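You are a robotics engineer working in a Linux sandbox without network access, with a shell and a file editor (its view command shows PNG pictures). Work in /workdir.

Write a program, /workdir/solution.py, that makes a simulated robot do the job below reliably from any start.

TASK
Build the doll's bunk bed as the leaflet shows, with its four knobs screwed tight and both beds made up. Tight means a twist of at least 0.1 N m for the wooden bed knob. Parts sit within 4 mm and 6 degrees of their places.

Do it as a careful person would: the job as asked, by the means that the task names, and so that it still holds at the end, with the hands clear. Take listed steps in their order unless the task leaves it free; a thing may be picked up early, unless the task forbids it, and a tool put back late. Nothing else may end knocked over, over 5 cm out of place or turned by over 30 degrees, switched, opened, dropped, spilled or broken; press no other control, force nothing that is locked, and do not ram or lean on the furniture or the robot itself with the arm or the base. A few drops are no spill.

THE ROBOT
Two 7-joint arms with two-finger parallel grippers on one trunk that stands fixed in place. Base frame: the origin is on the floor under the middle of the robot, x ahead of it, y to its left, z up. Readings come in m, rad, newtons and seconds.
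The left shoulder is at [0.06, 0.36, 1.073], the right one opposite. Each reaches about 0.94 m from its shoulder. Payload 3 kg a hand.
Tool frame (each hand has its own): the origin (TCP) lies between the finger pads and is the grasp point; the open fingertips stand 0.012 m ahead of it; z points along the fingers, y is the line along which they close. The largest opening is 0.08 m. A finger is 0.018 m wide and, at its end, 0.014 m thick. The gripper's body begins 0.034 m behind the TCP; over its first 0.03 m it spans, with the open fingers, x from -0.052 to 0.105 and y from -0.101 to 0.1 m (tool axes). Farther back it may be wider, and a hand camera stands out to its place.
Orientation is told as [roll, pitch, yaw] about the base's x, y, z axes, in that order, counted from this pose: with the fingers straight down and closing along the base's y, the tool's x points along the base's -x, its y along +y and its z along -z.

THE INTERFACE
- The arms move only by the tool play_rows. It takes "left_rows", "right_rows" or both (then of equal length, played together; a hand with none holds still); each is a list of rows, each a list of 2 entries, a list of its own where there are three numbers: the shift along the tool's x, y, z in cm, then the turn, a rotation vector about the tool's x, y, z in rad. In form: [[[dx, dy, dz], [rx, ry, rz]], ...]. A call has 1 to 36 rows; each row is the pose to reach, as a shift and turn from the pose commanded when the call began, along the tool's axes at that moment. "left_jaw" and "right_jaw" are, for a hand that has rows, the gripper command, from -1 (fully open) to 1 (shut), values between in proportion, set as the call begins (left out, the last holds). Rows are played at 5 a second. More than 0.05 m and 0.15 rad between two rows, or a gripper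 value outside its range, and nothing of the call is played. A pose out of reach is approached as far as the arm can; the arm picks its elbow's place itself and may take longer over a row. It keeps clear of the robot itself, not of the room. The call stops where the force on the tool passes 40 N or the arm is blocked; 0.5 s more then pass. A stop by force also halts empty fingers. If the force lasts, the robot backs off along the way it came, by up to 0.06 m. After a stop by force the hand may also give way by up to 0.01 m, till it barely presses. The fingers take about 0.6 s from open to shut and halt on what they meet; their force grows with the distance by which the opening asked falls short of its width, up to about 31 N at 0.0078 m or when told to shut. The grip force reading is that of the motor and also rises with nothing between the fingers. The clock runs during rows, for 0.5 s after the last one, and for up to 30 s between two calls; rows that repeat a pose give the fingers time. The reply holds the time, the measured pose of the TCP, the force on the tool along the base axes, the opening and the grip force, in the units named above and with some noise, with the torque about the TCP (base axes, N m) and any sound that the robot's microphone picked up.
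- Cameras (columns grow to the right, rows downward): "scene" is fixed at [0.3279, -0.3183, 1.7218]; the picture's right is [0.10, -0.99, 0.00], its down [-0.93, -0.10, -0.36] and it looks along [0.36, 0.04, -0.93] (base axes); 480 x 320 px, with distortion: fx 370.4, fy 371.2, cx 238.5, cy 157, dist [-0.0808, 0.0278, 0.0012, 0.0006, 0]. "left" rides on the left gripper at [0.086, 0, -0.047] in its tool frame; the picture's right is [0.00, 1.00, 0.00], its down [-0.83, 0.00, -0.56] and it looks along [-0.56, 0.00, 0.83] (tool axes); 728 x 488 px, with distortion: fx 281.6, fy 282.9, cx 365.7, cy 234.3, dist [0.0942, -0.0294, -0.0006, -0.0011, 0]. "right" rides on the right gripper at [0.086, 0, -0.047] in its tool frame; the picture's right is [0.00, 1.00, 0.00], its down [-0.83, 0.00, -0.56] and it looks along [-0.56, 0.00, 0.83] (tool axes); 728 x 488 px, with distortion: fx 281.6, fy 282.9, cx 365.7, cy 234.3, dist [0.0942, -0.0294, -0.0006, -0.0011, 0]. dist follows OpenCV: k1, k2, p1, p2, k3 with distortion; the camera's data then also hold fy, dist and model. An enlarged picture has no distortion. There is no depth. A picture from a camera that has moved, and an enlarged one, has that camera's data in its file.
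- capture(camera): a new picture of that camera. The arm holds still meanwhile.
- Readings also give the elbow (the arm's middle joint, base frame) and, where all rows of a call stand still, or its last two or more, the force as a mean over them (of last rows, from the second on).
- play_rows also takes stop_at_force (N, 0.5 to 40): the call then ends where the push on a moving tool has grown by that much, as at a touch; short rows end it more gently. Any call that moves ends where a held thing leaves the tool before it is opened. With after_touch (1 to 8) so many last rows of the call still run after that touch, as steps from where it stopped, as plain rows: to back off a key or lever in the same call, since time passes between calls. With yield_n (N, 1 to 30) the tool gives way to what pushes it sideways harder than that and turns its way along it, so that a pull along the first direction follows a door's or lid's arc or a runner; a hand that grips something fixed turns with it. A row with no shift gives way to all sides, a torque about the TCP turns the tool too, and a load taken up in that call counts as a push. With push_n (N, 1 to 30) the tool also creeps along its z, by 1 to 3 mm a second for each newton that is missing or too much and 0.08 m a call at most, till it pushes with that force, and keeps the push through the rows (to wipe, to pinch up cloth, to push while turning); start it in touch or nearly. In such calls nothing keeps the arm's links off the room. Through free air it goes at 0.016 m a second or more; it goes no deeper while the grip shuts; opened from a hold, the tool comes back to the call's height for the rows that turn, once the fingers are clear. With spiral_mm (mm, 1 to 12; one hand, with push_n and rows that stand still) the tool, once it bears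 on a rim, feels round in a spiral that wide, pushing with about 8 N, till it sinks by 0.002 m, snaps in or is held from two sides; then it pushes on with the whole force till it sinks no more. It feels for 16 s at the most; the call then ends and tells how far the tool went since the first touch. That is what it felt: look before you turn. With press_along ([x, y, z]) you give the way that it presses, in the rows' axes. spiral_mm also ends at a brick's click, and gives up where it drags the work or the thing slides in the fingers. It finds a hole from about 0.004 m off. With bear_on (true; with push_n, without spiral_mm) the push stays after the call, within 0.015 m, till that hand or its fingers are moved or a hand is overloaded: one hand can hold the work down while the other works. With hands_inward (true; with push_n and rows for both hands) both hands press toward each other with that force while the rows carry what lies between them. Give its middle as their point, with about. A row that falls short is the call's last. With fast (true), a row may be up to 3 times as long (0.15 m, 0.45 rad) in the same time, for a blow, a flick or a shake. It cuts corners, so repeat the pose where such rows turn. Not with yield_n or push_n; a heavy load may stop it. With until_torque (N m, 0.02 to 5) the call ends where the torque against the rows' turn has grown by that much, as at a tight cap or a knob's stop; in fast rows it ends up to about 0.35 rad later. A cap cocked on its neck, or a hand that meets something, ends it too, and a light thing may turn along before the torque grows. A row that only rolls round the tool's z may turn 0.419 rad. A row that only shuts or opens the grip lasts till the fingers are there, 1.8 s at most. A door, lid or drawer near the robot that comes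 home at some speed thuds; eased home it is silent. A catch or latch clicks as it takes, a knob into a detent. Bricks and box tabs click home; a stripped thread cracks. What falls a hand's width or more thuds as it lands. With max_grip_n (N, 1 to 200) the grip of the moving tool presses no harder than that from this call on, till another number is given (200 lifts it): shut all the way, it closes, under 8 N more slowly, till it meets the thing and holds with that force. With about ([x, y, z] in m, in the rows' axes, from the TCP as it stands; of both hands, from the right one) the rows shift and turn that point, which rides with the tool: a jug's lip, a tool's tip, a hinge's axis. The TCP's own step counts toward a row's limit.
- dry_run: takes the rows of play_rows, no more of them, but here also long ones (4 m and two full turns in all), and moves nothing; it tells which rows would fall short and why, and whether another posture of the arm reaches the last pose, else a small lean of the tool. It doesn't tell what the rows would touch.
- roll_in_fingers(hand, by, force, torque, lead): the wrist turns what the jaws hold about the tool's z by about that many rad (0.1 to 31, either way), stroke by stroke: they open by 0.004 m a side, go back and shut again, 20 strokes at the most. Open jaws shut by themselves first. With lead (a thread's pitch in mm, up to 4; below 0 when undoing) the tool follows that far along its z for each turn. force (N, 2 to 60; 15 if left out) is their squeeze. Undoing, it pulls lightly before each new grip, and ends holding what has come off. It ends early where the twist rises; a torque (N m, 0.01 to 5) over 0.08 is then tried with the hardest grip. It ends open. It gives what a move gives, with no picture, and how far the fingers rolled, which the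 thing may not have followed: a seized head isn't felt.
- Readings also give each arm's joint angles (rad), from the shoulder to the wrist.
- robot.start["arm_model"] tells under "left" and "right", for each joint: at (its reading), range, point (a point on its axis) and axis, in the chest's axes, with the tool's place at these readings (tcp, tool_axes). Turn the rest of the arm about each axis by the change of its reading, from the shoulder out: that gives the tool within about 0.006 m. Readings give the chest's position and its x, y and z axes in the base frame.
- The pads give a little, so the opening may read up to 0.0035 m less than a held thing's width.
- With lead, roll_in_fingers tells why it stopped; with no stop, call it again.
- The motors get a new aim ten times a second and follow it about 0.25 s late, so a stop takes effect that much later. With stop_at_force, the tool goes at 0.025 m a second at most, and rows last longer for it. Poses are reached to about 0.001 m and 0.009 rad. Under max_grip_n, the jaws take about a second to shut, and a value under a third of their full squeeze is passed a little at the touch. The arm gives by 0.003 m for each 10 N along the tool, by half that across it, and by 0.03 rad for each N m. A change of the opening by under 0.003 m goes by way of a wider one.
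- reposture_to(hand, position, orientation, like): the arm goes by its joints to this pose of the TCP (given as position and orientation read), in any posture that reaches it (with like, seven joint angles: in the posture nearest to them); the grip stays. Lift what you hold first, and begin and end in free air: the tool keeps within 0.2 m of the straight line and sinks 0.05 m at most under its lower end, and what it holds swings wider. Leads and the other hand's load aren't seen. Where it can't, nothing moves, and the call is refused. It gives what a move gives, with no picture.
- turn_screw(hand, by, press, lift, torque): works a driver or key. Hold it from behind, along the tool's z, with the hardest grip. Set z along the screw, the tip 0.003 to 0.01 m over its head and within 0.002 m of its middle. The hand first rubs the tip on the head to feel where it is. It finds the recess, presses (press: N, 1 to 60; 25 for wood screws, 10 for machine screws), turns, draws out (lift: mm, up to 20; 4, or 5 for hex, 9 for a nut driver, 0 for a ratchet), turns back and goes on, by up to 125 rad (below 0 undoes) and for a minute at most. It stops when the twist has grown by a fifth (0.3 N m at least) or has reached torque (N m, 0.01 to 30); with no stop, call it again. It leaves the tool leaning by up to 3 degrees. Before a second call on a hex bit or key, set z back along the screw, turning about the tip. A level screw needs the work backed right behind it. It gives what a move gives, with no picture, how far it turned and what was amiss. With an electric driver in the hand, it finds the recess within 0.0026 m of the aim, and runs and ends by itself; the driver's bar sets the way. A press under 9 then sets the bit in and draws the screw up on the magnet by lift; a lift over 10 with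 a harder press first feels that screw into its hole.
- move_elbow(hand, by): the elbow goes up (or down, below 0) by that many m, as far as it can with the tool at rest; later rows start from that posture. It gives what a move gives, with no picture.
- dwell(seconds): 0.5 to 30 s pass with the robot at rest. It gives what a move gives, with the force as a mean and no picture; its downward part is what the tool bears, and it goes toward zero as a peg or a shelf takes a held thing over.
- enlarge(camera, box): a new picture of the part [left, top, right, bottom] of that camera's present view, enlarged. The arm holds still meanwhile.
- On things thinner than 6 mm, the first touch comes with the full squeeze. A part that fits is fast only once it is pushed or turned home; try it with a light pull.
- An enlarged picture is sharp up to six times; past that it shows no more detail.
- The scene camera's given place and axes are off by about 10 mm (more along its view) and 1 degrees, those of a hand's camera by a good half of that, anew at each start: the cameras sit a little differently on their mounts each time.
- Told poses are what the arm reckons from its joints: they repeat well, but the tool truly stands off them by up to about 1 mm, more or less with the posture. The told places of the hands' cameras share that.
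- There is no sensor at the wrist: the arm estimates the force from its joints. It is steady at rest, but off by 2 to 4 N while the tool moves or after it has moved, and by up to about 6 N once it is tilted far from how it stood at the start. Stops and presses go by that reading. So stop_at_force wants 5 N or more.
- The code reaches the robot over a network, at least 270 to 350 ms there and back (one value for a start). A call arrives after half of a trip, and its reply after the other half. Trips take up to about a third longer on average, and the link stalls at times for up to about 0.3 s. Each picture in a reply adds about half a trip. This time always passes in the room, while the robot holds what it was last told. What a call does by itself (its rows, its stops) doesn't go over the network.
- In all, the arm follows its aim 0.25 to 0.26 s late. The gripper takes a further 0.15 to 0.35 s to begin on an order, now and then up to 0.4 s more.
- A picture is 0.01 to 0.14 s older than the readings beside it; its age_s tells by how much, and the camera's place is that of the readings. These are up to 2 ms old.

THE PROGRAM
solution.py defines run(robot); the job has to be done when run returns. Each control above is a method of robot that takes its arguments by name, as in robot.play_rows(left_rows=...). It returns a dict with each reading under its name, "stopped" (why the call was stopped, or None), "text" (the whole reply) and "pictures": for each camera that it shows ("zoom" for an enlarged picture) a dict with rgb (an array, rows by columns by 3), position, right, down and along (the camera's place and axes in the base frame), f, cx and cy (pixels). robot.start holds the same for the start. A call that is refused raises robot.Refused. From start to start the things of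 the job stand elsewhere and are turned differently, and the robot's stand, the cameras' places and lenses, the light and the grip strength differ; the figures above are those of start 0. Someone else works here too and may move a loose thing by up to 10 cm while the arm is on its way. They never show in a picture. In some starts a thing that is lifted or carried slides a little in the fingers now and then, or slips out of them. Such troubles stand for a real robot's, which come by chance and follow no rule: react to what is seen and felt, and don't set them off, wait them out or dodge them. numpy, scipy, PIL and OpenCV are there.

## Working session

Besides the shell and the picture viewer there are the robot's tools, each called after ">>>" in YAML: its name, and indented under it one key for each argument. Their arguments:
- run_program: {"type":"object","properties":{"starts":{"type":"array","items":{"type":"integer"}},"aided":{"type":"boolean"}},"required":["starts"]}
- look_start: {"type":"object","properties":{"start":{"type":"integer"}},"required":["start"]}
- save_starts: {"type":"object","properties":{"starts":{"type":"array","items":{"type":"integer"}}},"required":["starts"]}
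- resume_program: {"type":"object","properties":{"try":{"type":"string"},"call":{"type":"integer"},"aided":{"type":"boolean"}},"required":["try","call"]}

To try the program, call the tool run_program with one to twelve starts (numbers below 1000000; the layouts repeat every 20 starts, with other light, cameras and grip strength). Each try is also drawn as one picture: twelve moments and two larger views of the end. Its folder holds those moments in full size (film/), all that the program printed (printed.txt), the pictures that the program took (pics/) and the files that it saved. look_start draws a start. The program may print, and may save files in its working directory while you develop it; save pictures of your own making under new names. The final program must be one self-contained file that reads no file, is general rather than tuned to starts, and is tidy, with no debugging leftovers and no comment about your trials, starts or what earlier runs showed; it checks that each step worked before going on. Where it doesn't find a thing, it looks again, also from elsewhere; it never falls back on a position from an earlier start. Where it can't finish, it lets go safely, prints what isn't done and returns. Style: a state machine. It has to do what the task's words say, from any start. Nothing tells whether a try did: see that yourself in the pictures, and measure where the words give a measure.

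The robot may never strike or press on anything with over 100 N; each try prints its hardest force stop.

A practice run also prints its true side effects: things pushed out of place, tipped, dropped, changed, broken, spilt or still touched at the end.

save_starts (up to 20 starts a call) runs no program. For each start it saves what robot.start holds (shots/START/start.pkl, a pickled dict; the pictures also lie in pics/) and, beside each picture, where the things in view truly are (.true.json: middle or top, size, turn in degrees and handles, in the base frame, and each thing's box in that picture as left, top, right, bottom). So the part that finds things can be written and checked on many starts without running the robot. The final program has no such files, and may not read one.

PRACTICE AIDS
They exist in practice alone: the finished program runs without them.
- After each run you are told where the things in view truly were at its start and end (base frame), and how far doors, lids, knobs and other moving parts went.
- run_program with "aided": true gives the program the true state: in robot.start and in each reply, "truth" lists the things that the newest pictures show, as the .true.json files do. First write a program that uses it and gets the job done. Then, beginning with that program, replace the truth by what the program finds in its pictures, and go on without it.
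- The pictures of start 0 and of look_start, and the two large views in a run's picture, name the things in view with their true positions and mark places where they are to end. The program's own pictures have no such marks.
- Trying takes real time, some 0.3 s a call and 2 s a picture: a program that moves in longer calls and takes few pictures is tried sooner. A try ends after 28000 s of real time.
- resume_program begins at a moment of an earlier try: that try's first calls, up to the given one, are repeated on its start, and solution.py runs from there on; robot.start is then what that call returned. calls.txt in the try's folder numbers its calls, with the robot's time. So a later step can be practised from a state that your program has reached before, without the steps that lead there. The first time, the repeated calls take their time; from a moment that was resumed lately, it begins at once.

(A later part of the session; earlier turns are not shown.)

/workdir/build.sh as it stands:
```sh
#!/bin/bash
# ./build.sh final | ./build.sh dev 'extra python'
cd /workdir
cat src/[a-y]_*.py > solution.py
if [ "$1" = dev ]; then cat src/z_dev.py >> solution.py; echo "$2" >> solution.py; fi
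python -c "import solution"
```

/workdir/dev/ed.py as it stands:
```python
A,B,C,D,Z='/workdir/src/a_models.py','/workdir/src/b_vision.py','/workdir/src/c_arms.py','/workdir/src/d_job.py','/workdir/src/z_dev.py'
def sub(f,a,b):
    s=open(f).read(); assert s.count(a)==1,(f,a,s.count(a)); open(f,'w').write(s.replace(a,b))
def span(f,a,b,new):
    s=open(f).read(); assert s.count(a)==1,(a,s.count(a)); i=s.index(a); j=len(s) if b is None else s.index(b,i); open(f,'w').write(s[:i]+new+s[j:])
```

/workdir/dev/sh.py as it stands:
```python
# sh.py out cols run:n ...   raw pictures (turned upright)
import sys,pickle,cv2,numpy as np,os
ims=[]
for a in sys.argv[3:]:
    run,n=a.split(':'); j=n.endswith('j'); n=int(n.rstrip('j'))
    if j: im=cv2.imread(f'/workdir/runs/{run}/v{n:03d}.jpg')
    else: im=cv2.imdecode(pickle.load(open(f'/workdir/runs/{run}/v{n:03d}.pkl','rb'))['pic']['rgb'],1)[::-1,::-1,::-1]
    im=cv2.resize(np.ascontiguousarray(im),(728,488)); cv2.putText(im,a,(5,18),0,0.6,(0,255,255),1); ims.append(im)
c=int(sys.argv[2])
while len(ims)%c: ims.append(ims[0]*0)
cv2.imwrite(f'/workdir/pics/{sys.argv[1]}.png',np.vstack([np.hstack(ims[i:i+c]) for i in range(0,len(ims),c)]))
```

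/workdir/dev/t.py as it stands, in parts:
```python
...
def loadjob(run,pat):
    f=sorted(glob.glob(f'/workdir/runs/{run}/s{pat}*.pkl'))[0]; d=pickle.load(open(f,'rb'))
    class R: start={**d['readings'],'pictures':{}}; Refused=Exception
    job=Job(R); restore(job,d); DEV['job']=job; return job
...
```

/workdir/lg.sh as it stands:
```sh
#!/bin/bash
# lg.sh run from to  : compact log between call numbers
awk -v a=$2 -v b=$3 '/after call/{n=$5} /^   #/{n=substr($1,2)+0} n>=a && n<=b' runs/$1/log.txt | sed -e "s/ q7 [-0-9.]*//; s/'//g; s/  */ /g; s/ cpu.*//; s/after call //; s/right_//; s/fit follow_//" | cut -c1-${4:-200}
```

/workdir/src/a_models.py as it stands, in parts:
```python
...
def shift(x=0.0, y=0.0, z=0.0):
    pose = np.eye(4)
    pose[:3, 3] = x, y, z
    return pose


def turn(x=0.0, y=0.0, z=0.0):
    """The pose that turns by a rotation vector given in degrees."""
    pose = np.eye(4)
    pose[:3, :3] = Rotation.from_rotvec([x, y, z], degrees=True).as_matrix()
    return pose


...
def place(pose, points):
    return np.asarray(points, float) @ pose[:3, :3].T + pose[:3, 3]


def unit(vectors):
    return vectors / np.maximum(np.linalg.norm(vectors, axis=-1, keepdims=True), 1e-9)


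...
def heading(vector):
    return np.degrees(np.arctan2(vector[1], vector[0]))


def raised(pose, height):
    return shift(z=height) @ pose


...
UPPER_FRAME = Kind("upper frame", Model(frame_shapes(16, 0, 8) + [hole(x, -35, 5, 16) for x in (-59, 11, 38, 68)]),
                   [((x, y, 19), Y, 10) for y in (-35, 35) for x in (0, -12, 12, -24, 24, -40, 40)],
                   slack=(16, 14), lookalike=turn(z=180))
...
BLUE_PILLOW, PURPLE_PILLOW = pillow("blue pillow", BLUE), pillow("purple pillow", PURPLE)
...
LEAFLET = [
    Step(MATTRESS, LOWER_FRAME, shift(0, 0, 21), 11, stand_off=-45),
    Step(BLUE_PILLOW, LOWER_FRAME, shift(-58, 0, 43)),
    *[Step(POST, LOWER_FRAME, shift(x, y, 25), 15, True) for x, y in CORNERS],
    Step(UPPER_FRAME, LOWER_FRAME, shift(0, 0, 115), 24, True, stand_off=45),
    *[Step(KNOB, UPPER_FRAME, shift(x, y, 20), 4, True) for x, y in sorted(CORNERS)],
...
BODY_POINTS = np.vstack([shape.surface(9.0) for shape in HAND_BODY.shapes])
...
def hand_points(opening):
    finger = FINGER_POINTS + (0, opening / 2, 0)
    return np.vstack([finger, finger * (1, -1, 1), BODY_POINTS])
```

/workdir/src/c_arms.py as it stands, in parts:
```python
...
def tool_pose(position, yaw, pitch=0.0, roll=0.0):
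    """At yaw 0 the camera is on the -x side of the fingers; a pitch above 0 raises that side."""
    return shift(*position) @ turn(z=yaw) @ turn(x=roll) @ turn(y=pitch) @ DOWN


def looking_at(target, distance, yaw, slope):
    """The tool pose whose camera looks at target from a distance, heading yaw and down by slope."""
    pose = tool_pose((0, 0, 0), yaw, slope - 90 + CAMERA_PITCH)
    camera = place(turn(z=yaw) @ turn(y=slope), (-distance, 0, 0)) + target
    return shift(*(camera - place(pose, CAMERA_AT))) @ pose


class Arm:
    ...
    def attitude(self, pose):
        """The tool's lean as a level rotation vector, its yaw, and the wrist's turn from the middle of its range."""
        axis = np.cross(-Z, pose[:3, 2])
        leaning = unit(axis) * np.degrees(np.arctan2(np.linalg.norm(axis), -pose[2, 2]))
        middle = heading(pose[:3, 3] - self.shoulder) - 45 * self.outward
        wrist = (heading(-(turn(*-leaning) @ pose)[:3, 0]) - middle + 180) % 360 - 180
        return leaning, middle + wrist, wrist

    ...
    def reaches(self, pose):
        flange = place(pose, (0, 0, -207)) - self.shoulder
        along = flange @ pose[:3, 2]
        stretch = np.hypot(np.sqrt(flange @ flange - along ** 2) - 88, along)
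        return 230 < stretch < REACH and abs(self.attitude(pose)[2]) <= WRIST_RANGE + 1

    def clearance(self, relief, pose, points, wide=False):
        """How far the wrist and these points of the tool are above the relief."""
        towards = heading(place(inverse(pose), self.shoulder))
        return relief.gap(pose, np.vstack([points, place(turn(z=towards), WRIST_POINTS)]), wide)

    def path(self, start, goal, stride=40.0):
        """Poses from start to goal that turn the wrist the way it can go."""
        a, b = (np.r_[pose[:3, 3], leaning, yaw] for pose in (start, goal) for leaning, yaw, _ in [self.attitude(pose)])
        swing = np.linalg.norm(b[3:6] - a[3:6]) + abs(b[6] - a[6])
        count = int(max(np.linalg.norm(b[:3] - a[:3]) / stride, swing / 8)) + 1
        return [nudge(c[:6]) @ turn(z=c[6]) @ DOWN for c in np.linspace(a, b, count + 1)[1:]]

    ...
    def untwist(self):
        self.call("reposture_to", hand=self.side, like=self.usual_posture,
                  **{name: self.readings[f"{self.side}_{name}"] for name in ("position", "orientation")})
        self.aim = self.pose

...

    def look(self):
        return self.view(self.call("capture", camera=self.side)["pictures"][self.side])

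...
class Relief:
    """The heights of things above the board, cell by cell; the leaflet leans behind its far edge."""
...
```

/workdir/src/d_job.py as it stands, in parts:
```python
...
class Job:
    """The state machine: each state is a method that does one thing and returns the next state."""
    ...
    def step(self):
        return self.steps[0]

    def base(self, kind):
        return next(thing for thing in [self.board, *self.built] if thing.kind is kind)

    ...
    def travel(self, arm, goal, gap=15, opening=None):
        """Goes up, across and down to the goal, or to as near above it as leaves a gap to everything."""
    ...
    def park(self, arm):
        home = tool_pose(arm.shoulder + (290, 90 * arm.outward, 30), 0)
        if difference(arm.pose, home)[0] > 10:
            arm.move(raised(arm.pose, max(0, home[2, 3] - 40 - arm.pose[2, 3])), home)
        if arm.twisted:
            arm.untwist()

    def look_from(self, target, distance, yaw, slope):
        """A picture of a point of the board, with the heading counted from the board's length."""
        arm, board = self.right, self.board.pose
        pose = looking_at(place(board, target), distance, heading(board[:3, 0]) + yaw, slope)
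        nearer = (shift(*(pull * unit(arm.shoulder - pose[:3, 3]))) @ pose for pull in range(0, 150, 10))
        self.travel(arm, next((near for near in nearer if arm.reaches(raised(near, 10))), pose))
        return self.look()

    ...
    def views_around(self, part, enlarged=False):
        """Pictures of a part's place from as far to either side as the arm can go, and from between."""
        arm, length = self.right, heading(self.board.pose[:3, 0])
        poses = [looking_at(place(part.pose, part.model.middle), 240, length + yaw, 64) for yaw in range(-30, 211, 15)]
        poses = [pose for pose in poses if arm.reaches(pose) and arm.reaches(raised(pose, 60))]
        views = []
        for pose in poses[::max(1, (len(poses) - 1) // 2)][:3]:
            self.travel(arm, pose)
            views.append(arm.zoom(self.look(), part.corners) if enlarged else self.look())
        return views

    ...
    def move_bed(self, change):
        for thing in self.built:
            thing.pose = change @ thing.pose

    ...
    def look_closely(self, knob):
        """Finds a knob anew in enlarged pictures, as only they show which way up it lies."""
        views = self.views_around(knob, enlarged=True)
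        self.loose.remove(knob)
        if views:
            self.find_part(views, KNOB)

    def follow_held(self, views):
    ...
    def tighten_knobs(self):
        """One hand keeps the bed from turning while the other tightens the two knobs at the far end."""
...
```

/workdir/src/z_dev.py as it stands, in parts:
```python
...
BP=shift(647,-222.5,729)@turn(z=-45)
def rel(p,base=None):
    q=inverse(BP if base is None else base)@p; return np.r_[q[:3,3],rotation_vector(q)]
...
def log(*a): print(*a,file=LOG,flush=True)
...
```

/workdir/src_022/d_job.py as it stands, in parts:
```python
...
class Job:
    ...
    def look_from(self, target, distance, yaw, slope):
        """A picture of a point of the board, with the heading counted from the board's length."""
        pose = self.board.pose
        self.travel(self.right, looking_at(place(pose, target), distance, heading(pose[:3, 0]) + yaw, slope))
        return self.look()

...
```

```bash
cd /workdir && ./lg.sh 023_start60 172 230 170 | grep -v "part .* sup 0.[89]" | head -70; ./lg.sh 023_start59 20 90 170 | grep -v "part [^m].* sup 0.[6-9]" | head -110
```

```text
 #173 t=354.8 r 7 {} [189.1 -10.2 301.5] wr 0 w 44.0 g 0.0 F [1.1, 0.7, -1.2] Tz -0.02 
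 #175 t=360.1 r 20 {} [-113.3 3.7 306.4] wr -143 w 44.0 g 0.1 F [-0.5, 2.1, -0.2] Tz -0.04 
 #177 t=365.3 r 19 {} [-91.1 -35.6 305.4] wr -19 w 44.0 g 0.0 F [0.2, 1.0, -0.7] Tz -0.06 
 #179 t=370.5 r 19 {} [-66.8 3.7 306. ] wr 101 w 44.0 g 0.0 F [-1.8, 0.0, -0.7] Tz 0.2 
 bed lower frame v[170, 172, 174, 176, 178, 180] sup 0.91 [-0. 27.8 0. 0. 0. 0.5] moved [ 0.7 -0.3 0.2 0. 0. 0.1]
 match knob 0.72 0.85 [219. 42.3 -0.2 0. 0. 13.7]
 match knob 0.82 0.88 [212. 48.5 11. 40.2 83.3 -40.2]
 match knob 0.76 0.86 [216.6 39.7 20.2 -0.5 180. 0. ]
 lying knob [212. 48.5 11. 40.2 83.3 -40.2]
 bed lower frame v[170, 172, 174, 176, 178, 180] sup 0.92 [-0. 27.8 -0. 0. 0. 0.5] moved [ 0. 0. 0.2 0. 0. -0. ]
 #181 t=379.4 r 20 {} [ 97.1 35.1 218.5] wr -38 w 44.0 g 0.1 F [-1.0, 1.3, -0.8] Tz 0.2 
 #182 t=383.0 r 14 {} [194.7 54.4 169.5] wr -123 w 44.0 g 0.0 F [0.5, -0.1, -1.1] Tz -0.08 
 #185 t=388.7 r 19 {} [218.4 13.8 167.7] wr 1 w 44.0 g 0.1 F [0.8, 0.8, 0.0] Tz -0.05 
 #188 t=394.3 r 19 {} [241.8 53.5 167.8] wr 120 w 44.0 g 0.1 F [0.2, 0.3, -0.5] Tz -0.04 
 match knob 0.4 0.45 [218. 42.3 -0.2 0. 0. 0.2]
 match knob 0.94 0.98 [210.9 35.2 11. -34.8 85. 34.8]
 lying knob [210.9 35.2 11. -34.8 85. 34.8]
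== choose 190 step knob/8
== approach 190 step knob/9
 #191 t=430.3 r 20 {jaw: 0.0} [223.5 47.6 72.4] wr -32 w 40.0 g 0.0 F [-0.5, 1.2, 0.0] Tz -0.05 
 #192 t=432.0 r 4 {jaw: 0.0} [222.4 45.7 62.3] wr -46 w 40.0 g 0.1 F [0.9, -1.2, -0.8] Tz 0.02 
== grasp 193 step knob/9
 #194 t=433.6 r 1 {} [221.5 45.8 52.5] wr -46 w 40.0 g 0.1 F [0.0, -0.1, -0.2] Tz 0.01 
 #195 t=436.6 r 11 {stop_at_force: 8.0} [222.5 46.1 13.2] wr -46 w 40.0 g 0.1 F [1.4, 1.2, -1.0] Tz -0.06 
 #196 t=438.1 r 1 {max_grip_n: 200, jaw: 1.0} [222.3 46.1 13.2] wr -46 w 20.5 g 35.0 F [1.4, 1.3, -1.6] Tz 0.0 
 #197 t=439.8 r 4 {} [222.2 46.2 43.4] wr -46 w 20.5 g 34.6 F [-0.4, 0.8, -1.3] Tz -0.13 
== carry 197 step knob/9
 #198 t=444.5 r 19 {} [215. 49.6 21.7] wr 43 w 20.5 g 34.9 F [0.0, 1.8, -0.6] Tz -0.13 
== align 198 step knob/9
 TRUE held wooden bed knob off in tool [ 1. 1.1 -0.5] tilt 87 yaw 3.0
 held knob v[199] sup 0.92 [ 225.8 38.2 19.4 -100.7 41.7 100.4] slid [-0.1 0.3 0.1] [-0. 0. 0.]
== seat 199 step knob/9
 #200 t=447.3 r 5 {stop_at_force: 6} [214.7 49.3 13.1] wr 44 w 20.5 g 34.7 F [-0.6, 2.3, 1.4] Tz -0.01 stopped in row 5 (right hand): the force on the tool changed by as 
== release 200 step knob/9
 #201 t=448.7 r 1 {jaw: 0.2} [214.8 49.4 13.1] wr 44 w 31.6 g 0.0 F [-0.5, 2.1, 1.1] Tz 0.01 
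 #202 t=450.6 r 5 {} [215.1 49.2 59.5] wr 44 w 31.6 g 0.1 F [0.6, 1.2, -0.5] Tz -0.06 
== survey 202 step knob/9
 #203 t=454.1 r 13 {} [190.6 -9.8 301.7] wr 1 w 31.6 g 0.0 F [-0.6, 0.4, -0.7] Tz 0.03 
 #205 t=456.9 r 7 {} [ -0.4 -11.2 300.9] wr -13 w 31.6 g 0.2 F [0.2, 0.5, -0.5] Tz 0.06 
 #207 t=460.0 r 8 {} [-229.6 -11.4 302.3] wr -35 w 31.6 g 0.0 F [0.4, 2.5, -1.3] Tz 0.03 
 #209 t=465.5 r 20 {} [195.2 58.4 168.3] wr -123 w 31.6 g 0.1 F [1.3, -0.1, -1.0] Tz -0.22 
 #211 t=470.7 r 19 {} [218.9 18.2 168.1] wr 0 w 31.6 g 0.0 F [2.3, 1.6, -2.2] Tz -0.04 
 #213 t=476.0 r 19 {} [242.4 58.8 167.6] wr 119 w 31.6 g 0.1 F [-1.2, -0.1, -0.3] Tz -0.13 
 bed lower frame v[204, 206, 208, 210, 212, 214] sup 0.94 [-1. 28.1 -0.4 0. 0. 0.4] moved [-1. 0.3 -0.2 0. 0. -0.1]
 match knob 0.68 0.74 [219.9 45.1 -0.2 0. 0. 13. ]
 match knob 0.91 0.96 [226.3 38. 11. -98.7 44.2 98.7]
 lying knob [226.3 38. 11. -98.7 44.2 98.7]
 bed lower frame v[204, 206, 208, 210, 212, 214] sup 0.93 [-1. 28.1 -0.4 0. 0. 0.4] moved [-0. 0. -0.2 0. 0. 0. ]
 #215 t=487.5 r 20 {} [213.4 58.8 167.7] wr -32 w 31.6 g 0.1 F [1.3, 0.5, -1.6] Tz -0.03 
 #216 t=491.1 r 14 {} [196.3 59.3 168. ] wr -123 w 31.6 g 0.2 F [-0.2, 0.8, 0.9] Tz 0.12 
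 #219 t=496.9 r 19 {} [219.5 18.7 168.1] wr 0 w 31.6 g 0.1 F [-0.4, 1.4, -1.9] Tz -0.04 
 #222 t=502.8 r 19 {} [242.8 59.7 167.9] wr 120 w 31.6 g 0.0 F [-0.4, 0.3, -0.1] Tz -0.04 
 match knob 0.39 0.44 [219.5 45.5 -0.2 0. 0. 16.6]
 match knob 0.91 0.96 [226.3 38.3 11. -99.9 42.9 99.9]
 lying knob [226.3 38.3 11. -99.9 42.9 99.9]
== choose 224 step knob/9
== approach 224 step knob/8
 #225 t=509.2 r 15 {jaw: 0.0} [-219.9 43.1 121.9] wr 55 w 39.4 g 0.1 F [0.3, 0.6, 0.4] Tz -0.02 
== grasp 226 step knob/8
 #227 t=510.8 r 1 {} [-220.9 46.4 111.9] wr 55 w 39.4 g 0.0 F [0.1, 0.5, 0.3] Tz 0.05 
 #228 t=516.8 r 26 {stop_at_force: 8.0} [-219.2 45.3 15.3] wr 54 w 39.4 g 0.1 F [0.5, 0.7, 0.3] Tz -0.05 
 #229 t=518.2 r 1 {max_grip_n: 200, jaw: 1.0} [-219.1 45.3 15.6] wr 54 w 0.0 g 26.8 F [0.6, 0.8, 0.5] Tz -0.03 
 #230 t=519.9 r 1 {jaw: 0.0} [-219.2 45.4 15.5] wr 54 w 40.0 g 0.0 F [0.4, 1.2, 0.2] Tz -0.07 
TROUBLE the fingers missed the knob
== recover 230 step knob/8
 #20 t=57.1 r 1 {} [224.9 -15.4 50.5] wr 92 w 80.0 g 0.1 F [-0.7, 0.0, 1.0] Tz 0.18 
 #21 t=60.0 r 10 {stop_at_force: 8.0} [225.3 -15.4 18.6] wr 93 w 80.0 g 0.0 F [-0.7, -0.1, 3.5] Tz 0.24 
 #22 t=62.9 r 1 {max_grip_n: 10, jaw: 1.0} [225.3 -15.6 18.5] wr 93 w 55.8 g 9.7 F [-1.0, 0.0, 3.6] Tz 0.17 
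 #23 t=64.5 r 4 {} [225.6 -15.6 47.9] wr 93 w 55.8 g 9.1 F [0.4, 0.2, 1.2] Tz -0.02 
== carry 23 step mattress/15
 #24 t=65.6 r 1 {} [225. -16. 74.1] wr 93 w 55.8 g 9.4 F [1.6, 0.4, -0.6] Tz 0.15 
DROP mattress mid 0.16 [ 225.2 -16. 54.5 0. -0.2 -179.9]
 #25 t=68.3 r 9 {jaw: -0.75} [ 0.8 -14.5 67.9] wr 78 w 69.8 g 0.1 F [0.7, -1.8, 1.8] Tz 0.01 
TROUBLE the mattress slipped out of the fingers
== recover 25 step mattress/15
 #26 t=69.8 r 1 {jaw: -0.94} [ 0.9 -14.6 67.8] wr 78 w 77.7 g 0.0 F [0.8, -2.0, 1.9] Tz 0.05 
 #27 t=70.9 r 1 {} [ 0.9 -14.6 67.8] wr 78 w 77.7 g 0.0 F [0.9, -1.9, 1.8] Tz 0.0 
== survey 27 step mattress/15
 #28 t=75.4 r 18 {} [-230.6 -11.8 300.5] wr -35 w 77.7 g 0.1 F [-0.3, -2.3, 0.2] Tz 0.0 
 #30 t=78.5 r 8 {} [ 0.6 -11.9 301.2] wr -13 w 77.7 g 0.0 F [-0.1, -2.2, 1.1] Tz 0.07 
 #32 t=81.3 r 7 {} [189.9 -11.4 300.8] wr 1 w 77.7 g 0.0 F [-2.0, -0.2, 0.9] Tz 0.02 
 #34 t=86.8 r 20 {} [-22. -0.6 200.1] wr -135 w 77.7 g 0.0 F [2.0, -0.7, 1.0] Tz 0.1 
 #36 t=92.0 r 19 {} [ 1. -40.9 199.4] wr -11 w 77.7 g 0.1 F [-0.9, -1.8, 1.1] Tz 0.16 
 #38 t=97.3 r 19 {} [ 24. -1. 199.1] wr 109 w 77.7 g 0.0 F [-2.3, -0.4, 0.6] Tz 0.03 
 bed lower frame v[29, 31, 33, 35, 37, 39] sup 0.93 [ 0.3 29.6 -1. 0. 0. 0.1] moved [-0. 0.4 0.1 0. 0. 0. ]
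 part mattress v[29, 31, 33, 35, 37, 39] sup 0.97 [ 225.9 -110.6 -1.1 0. 0. 0. ] moved [ 0.2 0.4 0. 0. 0. -0. ]
 match mattress 0.77 0.94 [225.8 -15.9 -1.1 0. 0. 0.2]
 lying mattress [225.8 -15.9 -1.1 0. 0. 0.2]
 part mattress v[29, 31, 33, 35, 37, 39] sup 0.94 [225.8 -15.9 -1.1 0. 0. 0.2] moved [ 0. 0. 0. 0. 0. -0.]
 bed lower frame v[29, 31, 33, 35, 37, 39] sup 0.93 [ 0.3 29.6 -1. 0. 0. 0.1] moved [ 0. 0. 0.1 0. 0. -0. ]
== choose 39 step mattress/15
== approach 39 step mattress/15
 #40 t=105.2 r 9 {jaw: -0.95} [226.3 -17. 61.1] wr 93 w 77.7 g 0.1 F [-1.1, -2.6, 1.0] Tz 0.27 
 part mattress v[41] sup 0.17 [241. -17.1 -1.1 0. 0. 1.3] moved [15.2 -1.3 0. 0. 0. 1.1]
TROUBLE the mattress is not where it was
== recover 41 step mattress/15
 #42 t=106.9 r 1 {jaw: -1.0} [226.1 -16.8 61.2] wr 93 w 77.7 g 0.1 F [-1.1, -2.4, 1.0] Tz 0.17 
 #43 t=108.0 r 1 {} [226.2 -16.9 61.2] wr 93 w 77.7 g 0.1 F [-1.1, -2.4, 0.8] Tz 0.21 
== survey 43 step mattress/15
 #44 t=112.1 r 16 {} [190.4 -11.6 300.2] wr 1 w 77.7 g 0.1 F [-1.9, -2.5, -0.1] Tz 0.14 
 #46 t=114.9 r 7 {} [ 0. -11.5 301.3] wr -13 w 77.7 g 0.0 F [-1.1, -1.6, 1.8] Tz 0.03 
 #48 t=118.0 r 8 {} [-229.5 -12.4 301. ] wr -35 w 77.7 g 0.0 F [-0.7, -0.6, 2.1] Tz 0.16 
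 #50 t=123.5 r 20 {} [218.1 -2.3 167.9] wr -118 w 77.7 g 0.0 F [-1.9, -1.7, 0.6] Tz 0.0 
 #52 t=128.8 r 19 {} [241. -43.8 166.5] wr 5 w 77.7 g 0.0 F [-1.0, -0.5, 0.4] Tz 0.14 
 #54 t=134.1 r 19 {} [264.2 -4.1 166.7] wr 124 w 77.7 g 0.0 F [-0.8, -1.2, 0.6] Tz 0.09 
 bed lower frame v[45, 47, 49, 51, 53, 55] sup 0.93 [ 0.2 29.3 -0.7 0. 0. 0. ] moved [-0.1 -0.3 0.4 0. 0. -0. ]
 part mattress v[45, 47, 49, 51, 53, 55] sup 0.83 [ 225.5 -111. -1.1 0. 0. 0. ] moved [-0.5 -0.4 0. 0. 0. -0. ]
 part mattress v[45, 47, 49, 51, 53, 55] sup 0.15 [241.1 -18.2 -1.1 0. 0. 1.1] moved [ 0.1 -1.2 0. 0. 0. -0.2]
 match mattress 0.79 0.89 [241.5 -41.7 -1.1 0. 0. 1.2]
 match mattress 0.26 0.43 [268.7 -67.9 77.9 -68.5 69.8 68.5]
 match mattress 0.2 0.3 [ 254.5 -69.1 26.9 1.9 -126.4 -126.4]
 lying mattress [241.5 -41.7 -1.1 0. 0. 1.2]
 part mattress v[45, 47, 49, 51, 53, 55] sup 0.89 [241.5 -41.7 -1.1 0. 0. 1.2] moved [ 0. -0. 0. 0. 0. -0.]
 bed lower frame v[45, 47, 49, 51, 53, 55] sup 0.93 [ 0.2 29.3 -0.7 0. 0. 0. ] moved [ 0. -0. 0.4 0. 0. -0. ]
== choose 55 step mattress/15
== approach 55 step mattress/15
 #56 t=168.0 r 12 {jaw: -0.95} [ 151. -113.6 75. ] wr 88 w 77.7 g 0.1 F [0.0, -0.9, 2.2] Tz 0.25 
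 part mattress v[57] sup 0.95 [ 225.8 -110.2 -1.1 0. 0. 0.2] moved [0.4 0.9 0. 0. 0. 0.2]
== grasp 57 step mattress/15
 #58 t=169.6 r 1 {} [ 151.9 -112.3 64.4] wr 88 w 77.7 g 0.1 F [0.4, 0.6, 2.9] Tz 0.12 
 #59 t=172.9 r 12 {stop_at_force: 8.0} [ 161. -110.8 28. ] wr 89 w 77.7 g 0.1 F [-0.9, -0.3, 3.3] Tz 0.18 
 #60 t=175.6 r 1 {max_grip_n: 10, jaw: 1.0} [ 161.3 -110.8 28.5] wr 89 w 56.9 g 7.8 F [-0.5, -0.1, 3.1] Tz 0.21 
 #61 t=176.8 r 4 {} [ 161.1 -110.8 34.6] wr 89 w 48.4 g 0.0 F [0.1, 0.3, 2.6] Tz 0.11 stopped in row 3 (right hand): the held thing left the tool; the commanded pose is n
TROUBLE the right hand did not arrive: stopped in row 3 (right hand): the held thing left the tool; the commanded pose is now the measured one
== recover 61 step mattress/15
 #62 t=178.3 r 1 {jaw: -0.41} [ 161.1 -110.6 34.4] wr 89 w 56.6 g 0.1 F [0.8, -0.2, 2.1] Tz 0.04 
 #63 t=180.2 r 5 {} [ 161. -110.5 52.4] wr 89 w 56.6 g 0.1 F [-0.5, 0.0, 1.0] Tz 0.06 
== survey 63 step mattress/15
 #64 t=185.5 r 22 {} [190.1 -12.1 300.9] wr 1 w 56.6 g 0.1 F [-1.1, -2.7, 1.2] Tz 0.02 
 #66 t=188.4 r 7 {} [ 0.2 -11.4 300.7] wr -13 w 56.6 g 0.1 F [-1.3, 0.1, 2.1] Tz 0.13 
 #68 t=191.5 r 8 {} [-229.7 -12.4 301. ] wr -35 w 56.6 g 0.0 F [-1.6, -1.9, 0.2] Tz 0.17 
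 #70 t=197.0 r 20 {} [203. -92.7 171.2] wr -114 w 56.6 g 0.0 F [-1.5, -1.2, 0.6] Tz 0.1 
 #72 t=202.2 r 19 {} [ 225. -132.4 173.5] wr 10 w 56.6 g 0.0 F [0.0, -1.2, 2.1] Tz 0.1 
 #74 t=207.6 r 19 {} [249.4 -93. 172.8] wr 129 w 56.6 g 0.2 F [-0.3, -0.1, 2.4] Tz 0.18 
 bed lower frame v[65, 67, 69, 71, 73, 75] sup 0.92 [ 0.2 29.3 -0.7 0. 0. 0. ] moved [ 0. 0. 0.4 0. 0. -0. ]
 part mattress v[65, 67, 69, 71, 73, 75] sup 0.69 [241.5 -40.8 -1.1 0. 0. 0.7] moved [-0. 0.9 0. 0. 0. -0.5]
 match mattress 0.53 0.71 [ 226.4 -102. -1.1 0. 0. -3.4]
 match mattress 0.14 0.23 [226.7 -57.2 77.9 -87.6 55.3 87.6]
 match mattress 0.13 0.22 [ 300.9 -101.4 26.9 2.5 126.1 126.1]
 lying mattress [ 226.4 -102. -1.1 0. 0. -3.4]
 part mattress v[65, 67, 69, 71, 73, 75] sup 0.71 [ 226.4 -102. -1.1 0. 0. -3.4] moved [ 0. -0. 0. 0. 0. -0.]
 match mattress 0.63 0.85 [241.5 -40.8 -1.1 0. 0. 0.7]
 match mattress 0.17 0.28 [276. -36.6 77.9 68.8 69.6 -68.8]
 match mattress 0.24 0.4 [241.2 -18.8 26.9 90. 0.5 0.5]
 lying mattress [241.5 -40.8 -1.1 0. 0. 0.7]
 part mattress v[65, 67, 69, 71, 73, 75] sup 0.85 [241.5 -40.8 -1.1 0. 0. 0.7] moved [-0. -0. 0. 0. 0. 0.]
 bed lower frame v[65, 67, 69, 71, 73, 75] sup 0.92 [ 0.2 29.3 -0.7 0. 0. 0. ] moved [ 0. 0. 0.4 0. 0. -0. ]
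== choose 75 step mattress/15
== approach 75 step mattress/15
 #76 t=241.6 r 13 {jaw: -0.95} [ 197.3 -102.4 74.2] wr 86 w 78.5 g 0.0 F [-1.4, -1.7, 2.0] Tz 0.28 
 part mattress v[77] sup 0.89 [ 227.6 -101.4 -1.1 0. 0. -3.2] moved [1.2 0.7 0. 0. 0. 0.2]
== grasp 77 step mattress/15
 #78 t=243.5 r 1 {} [ 198.4 -101.4 64.1] wr 87 w 78.5 g 0.1 F [0.1, 0.1, 4.1] Tz 0.08 
 #79 t=246.5 r 11 {stop_at_force: 8.0} [ 207.9 -100.3 28.7] wr 87 w 78.5 g 0.1 F [-1.6, 1.0, 1.4] Tz 0.18 
 #80 t=253.5 r 1 {max_grip_n: 10, jaw: 1.0} [ 208.7 -102.5 35. ] wr 86 w 0.0 g 25.9 F [-7.7, -4.3, 17.7] Tz 0.22 
 #81 t=256.0 r 1 {jaw: -0.95} [ 208.2 -102.5 35.1] wr 86 w 78.4 g 0.1 F [0.0, 0.0, 1.4] Tz 0.22 
 #82 t=257.5 r 3 {} [ 198.2 -101.9 36.1] wr 86 w 78.4 g 0.0 F [0.2, -0.3, 1.3] Tz 0.14 
 #83 t=258.8 r 2 {} [ 199.3 -104.2 42.9] wr 86 w 78.4 g 0.0 F [-0.3, 0.4, 1.9] Tz 0.05 
TROUBLE the fingers missed the mattress
== recover 83 step mattress/15
 #84 t=259.8 r 1 {jaw: -1.0} [ 199.3 -104.2 42.6] wr 86 w 78.4 g 0.1 F [-0.3, 0.7, 1.5] Tz 0.09 
 #85 t=261.7 r 5 {} [ 199.3 -103.9 72. ] wr 86 w 78.4 g 0.1 F [-0.5, -0.4, 1.0] Tz 0.17 
== survey 85 step mattress/15
 #86 t=266.4 r 19 {} [190.6 -12.2 300.1] wr 1 w 78.4 g 0.1 F [-0.7, -2.0, 1.2] Tz 0.03 
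 #88 t=269.3 r 7 {} [ 0.8 -11.9 300.2] wr -12 w 78.4 g 0.2 F [-0.3, -1.1, 0.9] Tz 0.05 
 #90 t=272.3 r 8 {} [-231.2 -11.3 300.4] wr -36 w 78.4 g 0.0 F [-1.9, -1.7, 3.1] Tz 0.08 
```

```bash
cd /workdir && ./lg.sh 023_start59 275 318 170 | grep -v "part [^mk].* sup 0.[6-9]" | head -70; python dev/sh.py m1 2 023_start59:305 023_start59:309 023_start59:311 023_start59:313
```

```text
 #275 t=834.6 r 20 {jaw: 0.0} [-268.1 51.9 185.3] wr -12 w 40.0 g 0.0 F [0.0, -2.3, 0.7] Tz -0.02 
 #276 t=838.2 r 13 {jaw: 0.0} [-340.4 44.8 59.3] wr 42 w 40.0 g 0.0 F [-0.4, -1.0, 2.9] Tz 0.13 
 part knob v[277] sup 0.89 [-339.8 44.6 -1.1 0. 0. -0.7] moved [1. 0.3 0. 0. 0. 0.1]
== grasp 277 step knob/6
 #278 t=839.9 r 1 {} [-340. 43.9 49.4] wr 42 w 40.0 g 0.1 F [-0.1, -1.0, 1.6] Tz 0.18 
 #279 t=842.8 r 10 {stop_at_force: 8.0} [-339.3 45.5 14.4] wr 42 w 40.0 g 0.1 F [-0.2, -1.4, 2.7] Tz 0.2 
 #280 t=844.3 r 1 {max_grip_n: 200, jaw: 1.0} [-339.4 45.4 14.6] wr 42 w 21.2 g 33.6 F [-0.4, -1.8, 2.0] Tz 0.08 
 #281 t=845.9 r 4 {} [-339.3 44.9 43.9] wr 42 w 21.2 g 34.3 F [-2.2, -1.6, 0.9] Tz -0.1 
== carry 281 step knob/6
 #282 t=850.5 r 18 {} [ 90. -6.7 163.6] wr 143 w 21.2 g 34.2 F [-1.3, -0.3, 0.8] Tz 0.06 
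== align 282 step knob/6
 TRUE held wooden bed knob off in tool [-0.6 -0.1 -0.9] tilt 0 yaw 15.0
 held knob v[283] sup 0.86 [ 89.8 -6.9 148. 0.1 -0.5 59.1] slid [-0. -0.1 -0.1] [ 0. -0. 0.]
 bed upper frame v[283] sup 0.92 [ 1.2 31.5 113.9 0. 0. -1.2] moved [-0.5 0.9 0. 0. 0. -0.1]
== seat 283 step knob/6
 #284 t=853.7 r 6 {stop_at_force: 6} [ 90.2 -7.6 150.9] wr 143 w 21.2 g 33.1 F [-0.4, 0.2, 1.8] Tz 0.25 stopped in row 6 (right hand): the force on the tool changed by as
== run_down 284 step knob/6
 #285 t=857.3 r 13 {} [ 89.7 -8.2 150.2] wr -150 w 21.2 g 33.9 F [-0.7, -2.2, 3.7] Tz 0.12 
 #286 t=862.0 r 17 {jaw: 0.2} [ 90.3 -8. 148.5] wr 151 w 32.2 g 0.0 F [-0.4, 0.0, -0.1] Tz 0.01 
 #287 t=866.5 r 16 {jaw: 1.0} [ 89.6 -8.4 147.8] wr -150 w 20.5 g 33.7 F [-0.6, -0.8, 0.1] Tz 0.09 
 #288 t=871.1 r 17 {jaw: 0.2} [ 89.7 -8. 148.7] wr 150 w 31.6 g 0.2 F [0.0, -1.5, 0.3] Tz 0.12 
 #289 t=875.7 r 16 {jaw: 1.0} [ 89.9 -8.1 147.9] wr -150 w 20.8 g 33.7 F [-1.8, -1.8, 1.9] Tz 0.07 
 #290 t=880.3 r 17 {jaw: 0.2} [ 90.1 -7.8 148.3] wr 151 w 31.9 g 0.1 F [-0.3, -1.8, 0.6] Tz 0.06 
 #291 t=884.8 r 16 {jaw: 1.0} [ 89.7 -8.5 148.1] wr -150 w 21.1 g 34.1 F [-2.4, -0.5, 1.0] Tz 0.14 
 #292 t=889.6 r 17 {jaw: 0.2} [ 89.9 -8.6 149. ] wr 150 w 32.1 g 0.1 F [0.5, -0.4, 0.2] Tz 0.07 
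 #293 t=894.0 r 16 {jaw: 1.0} [ 89.4 -8.2 148.4] wr -150 w 20.2 g 34.1 F [0.3, -0.6, 0.8] Tz 0.07 
== release 293 step knob/6
 #294 t=895.5 r 1 {jaw: 0.2} [ 89.4 -8.1 148.4] wr -150 w 32.1 g 0.0 F [0.2, -0.9, 1.0] Tz 0.04 
 #295 t=897.4 r 5 {} [ 89.7 -8.4 194.2] wr -150 w 32.1 g 0.0 F [0.2, -2.2, 0.6] Tz 0.03 
== check 295 step knob/6
 bed upper frame v[296] sup 0.77 [ 0.8 31.8 113.9 0. 0. -1.5] moved [-0.4 0.3 -0. 0. 0. -0.4]
 fit sits_right knob v[296] sup 0.67 [ 88.8 -8.7 132.7 0. 0. 58.5] moved [-0. -0. 0. 0. 0. 0.]
== choose 296 step knob/5
== survey 296 step knob/5
 #297 t=903.7 r 23 {} [-230. -12.9 299.9] wr -35 w 32.1 g 0.0 F [-0.5, -2.0, 1.0] Tz -0.11 
 #299 t=906.7 r 8 {} [ 0.2 -12.7 300.9] wr -13 w 32.1 g 0.1 F [-1.9, -0.8, 0.2] Tz -0.04 
 #301 t=909.6 r 7 {} [189.6 -12.1 300.6] wr 0 w 32.1 g 0.1 F [-1.1, -1.2, 0.4] Tz -0.03 
 #303 t=915.3 r 20 {} [ 65.8 5. 299.8] wr -128 w 32.1 g 0.1 F [0.0, -3.4, 1.4] Tz 0.07 
 #305 t=920.6 r 19 {} [ 89.2 -35.3 299.6] wr -4 w 32.1 g 0.0 F [-3.0, -1.1, 0.6] Tz 0.12 
 #307 t=925.8 r 19 {} [111.6 4.8 299.3] wr 115 w 32.1 g 0.0 F [0.1, -2.5, 1.3] Tz -0.03 
 bed lower frame v[298, 300, 302, 304, 306, 308] sup 0.91 [ 1.5 31.3 -1.1 0. 0. -1.4] moved [ 0.7 -0.5 0. 0. 0. 0.2]
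 match mattress 0.44 0.63 [229.5 -68.2 -1.1 0. 0. -0.1]
 match mattress 0.2 0.34 [ 172.7 -66.1 77.9 126.2 2.3 -126.2]
 match mattress 0.18 0.28 [218.3 -73.4 26.9 90. -0. -0. ]
 lying mattress None
 match knob 0.82 0.9 [231.7 65. -1.1 0. 0. 13.9]
 match knob 0.74 0.81 [222.1 69.9 10.1 21.7 88.1 -21.7]
 match knob 0.69 0.74 [228.3 64.2 19.3 -20.2 178.9 0. ]
 lying knob [231.7 65. -1.1 0. 0. 13.9]
 part knob v[298, 300, 302, 304, 306, 308] sup 0.90 [231.7 65. -1.1 0. 0. 14.1] moved [-0. -0. 0. 0. 0. 0.1]
 bed lower frame v[298, 300, 302, 304, 306, 308] sup 0.87 [ 1.5 31.3 -1.1 0. 0. -1.3] moved [0. 0. 0. 0. 0. 0.]
 #309 t=944.2 r 22 {} [-92.3 47.6 257.8] wr -53 w 32.1 g 0.1 F [0.4, -2.9, 1.1] Tz 0.04 
 #310 t=946.7 r 8 {} [-148.3 59.3 246.1] wr -98 w 32.1 g 0.0 F [0.2, -3.6, 1.6] Tz -0.09 
 bed lower frame v[298, 300, 302, 304, 306, 308, 311] sup 0.86 [ 1.5 31.3 -1.1 0. 0. -1.4] moved [-0. 0.1 -0. 0. 0. -0. ]
 match mattress 0.46 0.64 [229.5 -68.2 -1.1 0. 0. -0.1]
 match mattress 0.21 0.35 [ 173.5 -66.4 77.9 -126.7 1.2 126.7]
 match mattress 0.17 0.28 [ 259.3 -95.2 26.9 0.2 -127.2 -127.2]
 lying mattress None
 match knob 0.82 0.9 [231.7 65. -1.1 0. 0. 13.9]
 match knob 0.74 0.81 [222.1 69.9 10.1 21.7 88.1 -21.7]
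 match knob 0.69 0.74 [228.3 64.2 19.3 -20.2 178.9 0. ]
 lying knob [231.7 65. -1.1 0. 0. 13.9]
 part knob v[298, 300, 302, 304, 306, 308, 311] sup 0.90 [231.7 65. -1.1 0. 0. 14.1] moved [-0. -0. 0. 0. 0. 0.1]
 bed lower frame v[298, 300, 302, 304, 306, 308, 311] sup 0.86 [ 1.5 31.3 -1.1 0. 0. -1.4] moved [ 0. 0. -0. 0. 0. 0.]
 #312 t=965.6 r 20 {} [ -0.8 91. 246.2] wr 13 w 32.1 g 0.1 F [-3.2, -1.0, -0.9] Tz 0.07 
 bed lower frame v[298, 300, 302, 304, 306, 308, 311, 313] sup 0.86 [ 1.6 31.3 -1.1 0. 0. -1.4] moved [ 0. -0.1 0. 0. 0. 0. ]
 match mattress 0.45 0.62 [229.5 -68.2 -1.1 0. 0. -0.1]
 match mattress 0.18 0.3 [178.9 -71.3 77.9 69. 69.5 -69. ]
 match mattress 0.17 0.26 [218.3 -73.4 26.9 90. -0. -0. ]
 lying mattress NoneTraceback (most recent call last):
  File "/workdir/dev/sh.py", line 7, in <module>
    else: im=cv2.imdecode(pickle.load(open(f'/workdir/runs/{run}/v{n:03d}.pkl','rb'))['pic']['rgb'],1)[::-1,::-1,::-1]
                                      ~~~~^^^^^^^^^^^^^^^^^^^^^^^^^^^^^^^^^^^^^^^^^^
FileNotFoundError: [Errno 2] No such file or directory: '/workdir/runs/023_start59/v305.pkl'
```

```bash
cd /workdir && cat > /tmp/e3.py <<'E'
import sys; sys.path.insert(0,'dev')
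from ed import *
span(D,"    def look_from(self","    def look(self):",'''    def viewpoint(self, target, distance, yaw, slope, most_pull):
        """A pose for looking at a point, drawn in as far as the arm needs it; the yaw counts from the board's length."""
        arm = self.right
        pose = looking_at(target, distance, heading(self.board.pose[:3, 0]) + yaw, slope)
        nearer = (shift(*(pull * unit(arm.shoulder - pose[:3, 3]))) @ pose for pull in range(0, most_pull + 1, 10))
        return next((near for near in nearer if arm.reaches(near) and arm.reaches(raised(near, 30))), pose)

    def look_from(self, target, distance, yaw, slope):
        """A picture of a point of the board."""
        self.travel(self.right, self.viewpoint(place(self.board.pose, target), distance, yaw, slope, 140))
        return self.look()

''')
span(D,"        arm, length = self.right, heading(self.board.pose[:3, 0])","        views = []",'''        arm, middle = self.right, place(part.pose, part.model.middle)
        poses = list(filter(arm.reaches, (self.viewpoint(middle, 240, yaw, 64, 60) for yaw in range(-30, 211, 15))))
''')
sub(D,"""        self.loose.remove(knob)
        if views:
            self.find_part""","""        if views:
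            self.loose.remove(knob)
            self.find_part""")
E
python /tmp/e3.py; cat > /tmp/c3.py <<'E'
exec(open('/workdir/dev/t.py').read())
job=loadjob('023_start59','296_survey'); arm=job.right
for uv in [(231,65),(352,100),(352,-110),(-340,115),(-340,-120),(0,-130),(0,130),(220,45)]:
    m=place(BP,(*uv,10))
    ps=[(y,p) for y in range(-30,211,15) for p in [job.viewpoint(m,240,y,64,60)] if arm.reaches(p)]
    print(uv,[y for y,p in ps],[round(np.linalg.norm(p[:3,3]-looking_at(m,240,-45+y,64)[:3,3])) for y,p in ps])
for x in(-230,0,190): print(rel(job.viewpoint(place(job.board.pose,(x,40,0)),390,90,72,140))[:3])
job=loadjob('020_start45',glob.glob('/workdir/runs/020_start45/s*tighten_knobs.pkl')[0].split('/s')[-1][:3]+'_tighten')
fr=job.base(UPPER_FRAME); R=Relief(job.board,job.standing)
for arm,end in((job.left,-1),(job.right,1)):
    for lean_,x in((20,81.6),(32,84.7)):
        touch=fr.pose@tool_pose((x*end,0,29.6),90+90*end,-lean_)
        flange = place(touch, (0, 0, -207)) - arm.shoulder; along = flange @ touch[:3, 2]
        print(arm.side,lean_,arm.reaches(touch),arm.reaches(raised(touch,40)),round(arm.attitude(touch)[2]),'stretch',round(np.hypot(np.sqrt(flange @ flange - along ** 2) - 88, along)),'clear',arm.clearance(R,touch,BODY_POINTS),arm.clearance(R,touch,hand_points(0),True))
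E
python /tmp/c3.py
```

```text
(231, 65) [-30, -15, 0, 15, 30, 45, 60, 75, 90, 105, 120, 135, 150, 165, 180, 195, 210] [10, 10, 10, 10, 10, 10, 10, 10, 10, 10, 10, 10, 10, 10, 10, 10, 10]
(352, 100) [] []
(352, -110) [-30, -15, 0, 15, 30, 45, 60, 75, 90, 105, 120, 135, 150, 165, 180, 195, 210] [0, 0, 0, 0, 0, 0, 0, 0, 0, 0, 0, 0, 0, 0, 0, 0, 0]
(-340, 115) [0, 15, 30, 45, 60, 75, 90, 105, 120, 135, 150, 165, 180, 195, 210] [0, 0, 0, 0, 0, 0, 0, 0, 0, 0, 0, 0, 0, 0, 0]
(-340, -120) [0, 15, 30, 45, 60, 75, 90, 105, 120, 135, 150, 165, 180, 195, 210] [0, 0, 0, 0, 0, 0, 0, 0, 0, 0, 0, 0, 0, 0, 0]
(0, -130) [-30, -15, 0, 15, 30, 45, 60, 75, 90, 105, 120, 135, 150, 165, 180, 195, 210] [0, 0, 0, 0, 0, 0, 0, 0, 0, 0, 0, 0, 0, 0, 0, 0, 0]
(0, 130) [-30, -15, 0, 15, 30, 45, 60, 75, 90, 105, 120, 135, 150, 165, 180, 195, 210] [0, 0, 0, 0, 0, 0, 0, 0, 0, 0, 0, 0, 0, 0, 0, 0, 0]
(220, 45) [-30, -15, 0, 15, 30, 45, 60, 75, 90, 105, 120, 135, 150, 165, 180, 195, 210] [0, 0, 0, 0, 0, 0, 0, 0, 0, 0, 0, 0, 0, 0, 0, 0, 0]
[-229.83  -12.1   300.69]
[  0.17 -12.03 300.69]
[190.17 -11.97 300.69]
left 20 True True 39 stretch 593 clear 17.92868063925542 -21.72880407931575
left 32 True True 39 stretch 563 clear 18.281418489708926 -22.565059501124892
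right 20 True True 78 stretch 624 clear 17.92868063925542 -23.372191989547787
right 32 True True 78 stretch 654 clear 19.252937140803112 -23.62533136452828
```

```bash
cd /workdir && cat > /tmp/e4.py <<'E'
import sys; sys.path.insert(0,'dev')
from ed import *
sub(D,"yaw, slope, most_pull):","yaw, slope):")
sub(D,"range(0, most_pull + 1, 10)","range(0, 150, 10)")
sub(D,"arm.reaches(raised(near, 30))","arm.reaches(raised(near, 40))")
sub(D,"yaw, slope, 140))","yaw, slope))")
sub(D,"240, yaw, 64, 60)","240, yaw, 64)")
E
python /tmp/e4.py; cat > dev/x5.py <<'E'
STOP=lambda job,name: job.right.readings["t"]>TLIM
_init=Job.__init__
def init(self,robot):
    _init(self,robot); x=float(robot.start['pictures']['scene']['position'][0]) if robot.start['pictures'] else 0
    rng=DEV['rng']=np.random.default_rng(int(abs(x)*1e5)+SEED)
    DEV['off']={id(LEAFLET[int(rng.integers(7,11))]):(rng.uniform(0,360),rng.uniform(2.3,3.3))}; DEV['tw']=True
Job.__init__=init
_seat=Job.seat
def seat(self):
    o=DEV['off'].pop(id(self.step),None)
    if o: log('OFFSET',np.round(o,1)); self.move_bed(shift(*place(turn(z=o[0]),(o[1],0,0))))
    return _seat(self)
Job.seat=seat
_ch=Job.choose
def choose(self):
    if self.steps and self.step.kind is BLUE_PILLOW and DEV.pop('tw',None):
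        self.park(self.right); q=self.right.readings['right_joint angles']; self.right.untwist(); log('UNTWIST',q,self.right.readings['right_joint angles'])
    return _ch(self)
Job.choose=choose
E
cat dev/mock.py | head -60; ./build.sh dev "$(printf 'SEED=0; TLIM=1600\n'; cat dev/x5.py)"
```

```text
exec(open('/workdir/dev/t.py').read())
class Mock:
    class Refused(Exception): pass
    def __init__(s,job): s.job=job; s.r=job.right.readings; s.n=0; s.width=21.3
    def setpose(s,side,p):
        s.r[side+'_position']=list(p[:3,3]/1000); s.r[side+'_orientation']=list(Rotation.from_matrix((p@inverse(DOWN))[:3,:3]).as_euler('xyz'))
    def play_rows(s,**k):
        side='left' if 'left_rows' in k else 'right'; arm=getattr(s.job,side); rows=k[side+'_rows']; assert 1<=len(rows)<=36,len(rows)
        prev=np.eye(4)
        for i,(d,r) in enumerate(rows):
            p=shift(*(10*np.array(d)))@turn(*np.degrees(r)); st=inverse(prev)@p; rv=np.radians(rotation_vector(st)); dist=np.linalg.norm(st[:3,3])
            lim=0.419 if np.linalg.norm(rv[:2])<1e-3 and dist<0.2 else 0.15
            if dist>50 or np.linalg.norm(rv)>lim: print('   !!! ROW',i,dist,rv)
            prev=p
        stopped=None; end=arm.pose@prev
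        if k.get('stop_at_force')==6.0: stopped='force'; end=raised(end,6)
        s.setpose(side,end)
        if side+'_jaw' in k:
            w=(1-k[side+'_jaw'])*40; s.r[side+'_gripper_width']=(s.width if w==0 and len(rows)<2 else w)/1000; s.r[side+'_finger_force']=20. if w==0 else 0
        return {**s.r,'stopped':stopped,'text':''}
    def roll_in_fingers(s,**k): return {**s.r,'stopped':'the twist rose to the torque','text':''}
if __name__=='__main__':
    job=loadjob('019_start26','222_tighten'); m=Mock(job); job.left.robot=job.right.robot=m
    job.look=lambda:None; job.follow_bed=lambda *a:1
    print(job.tighten_knobs()); LOG.close(); print(''.join(l[:120]+'\n' for l in open('/tmp/log.txt').read().split('\n')[:42]))
```

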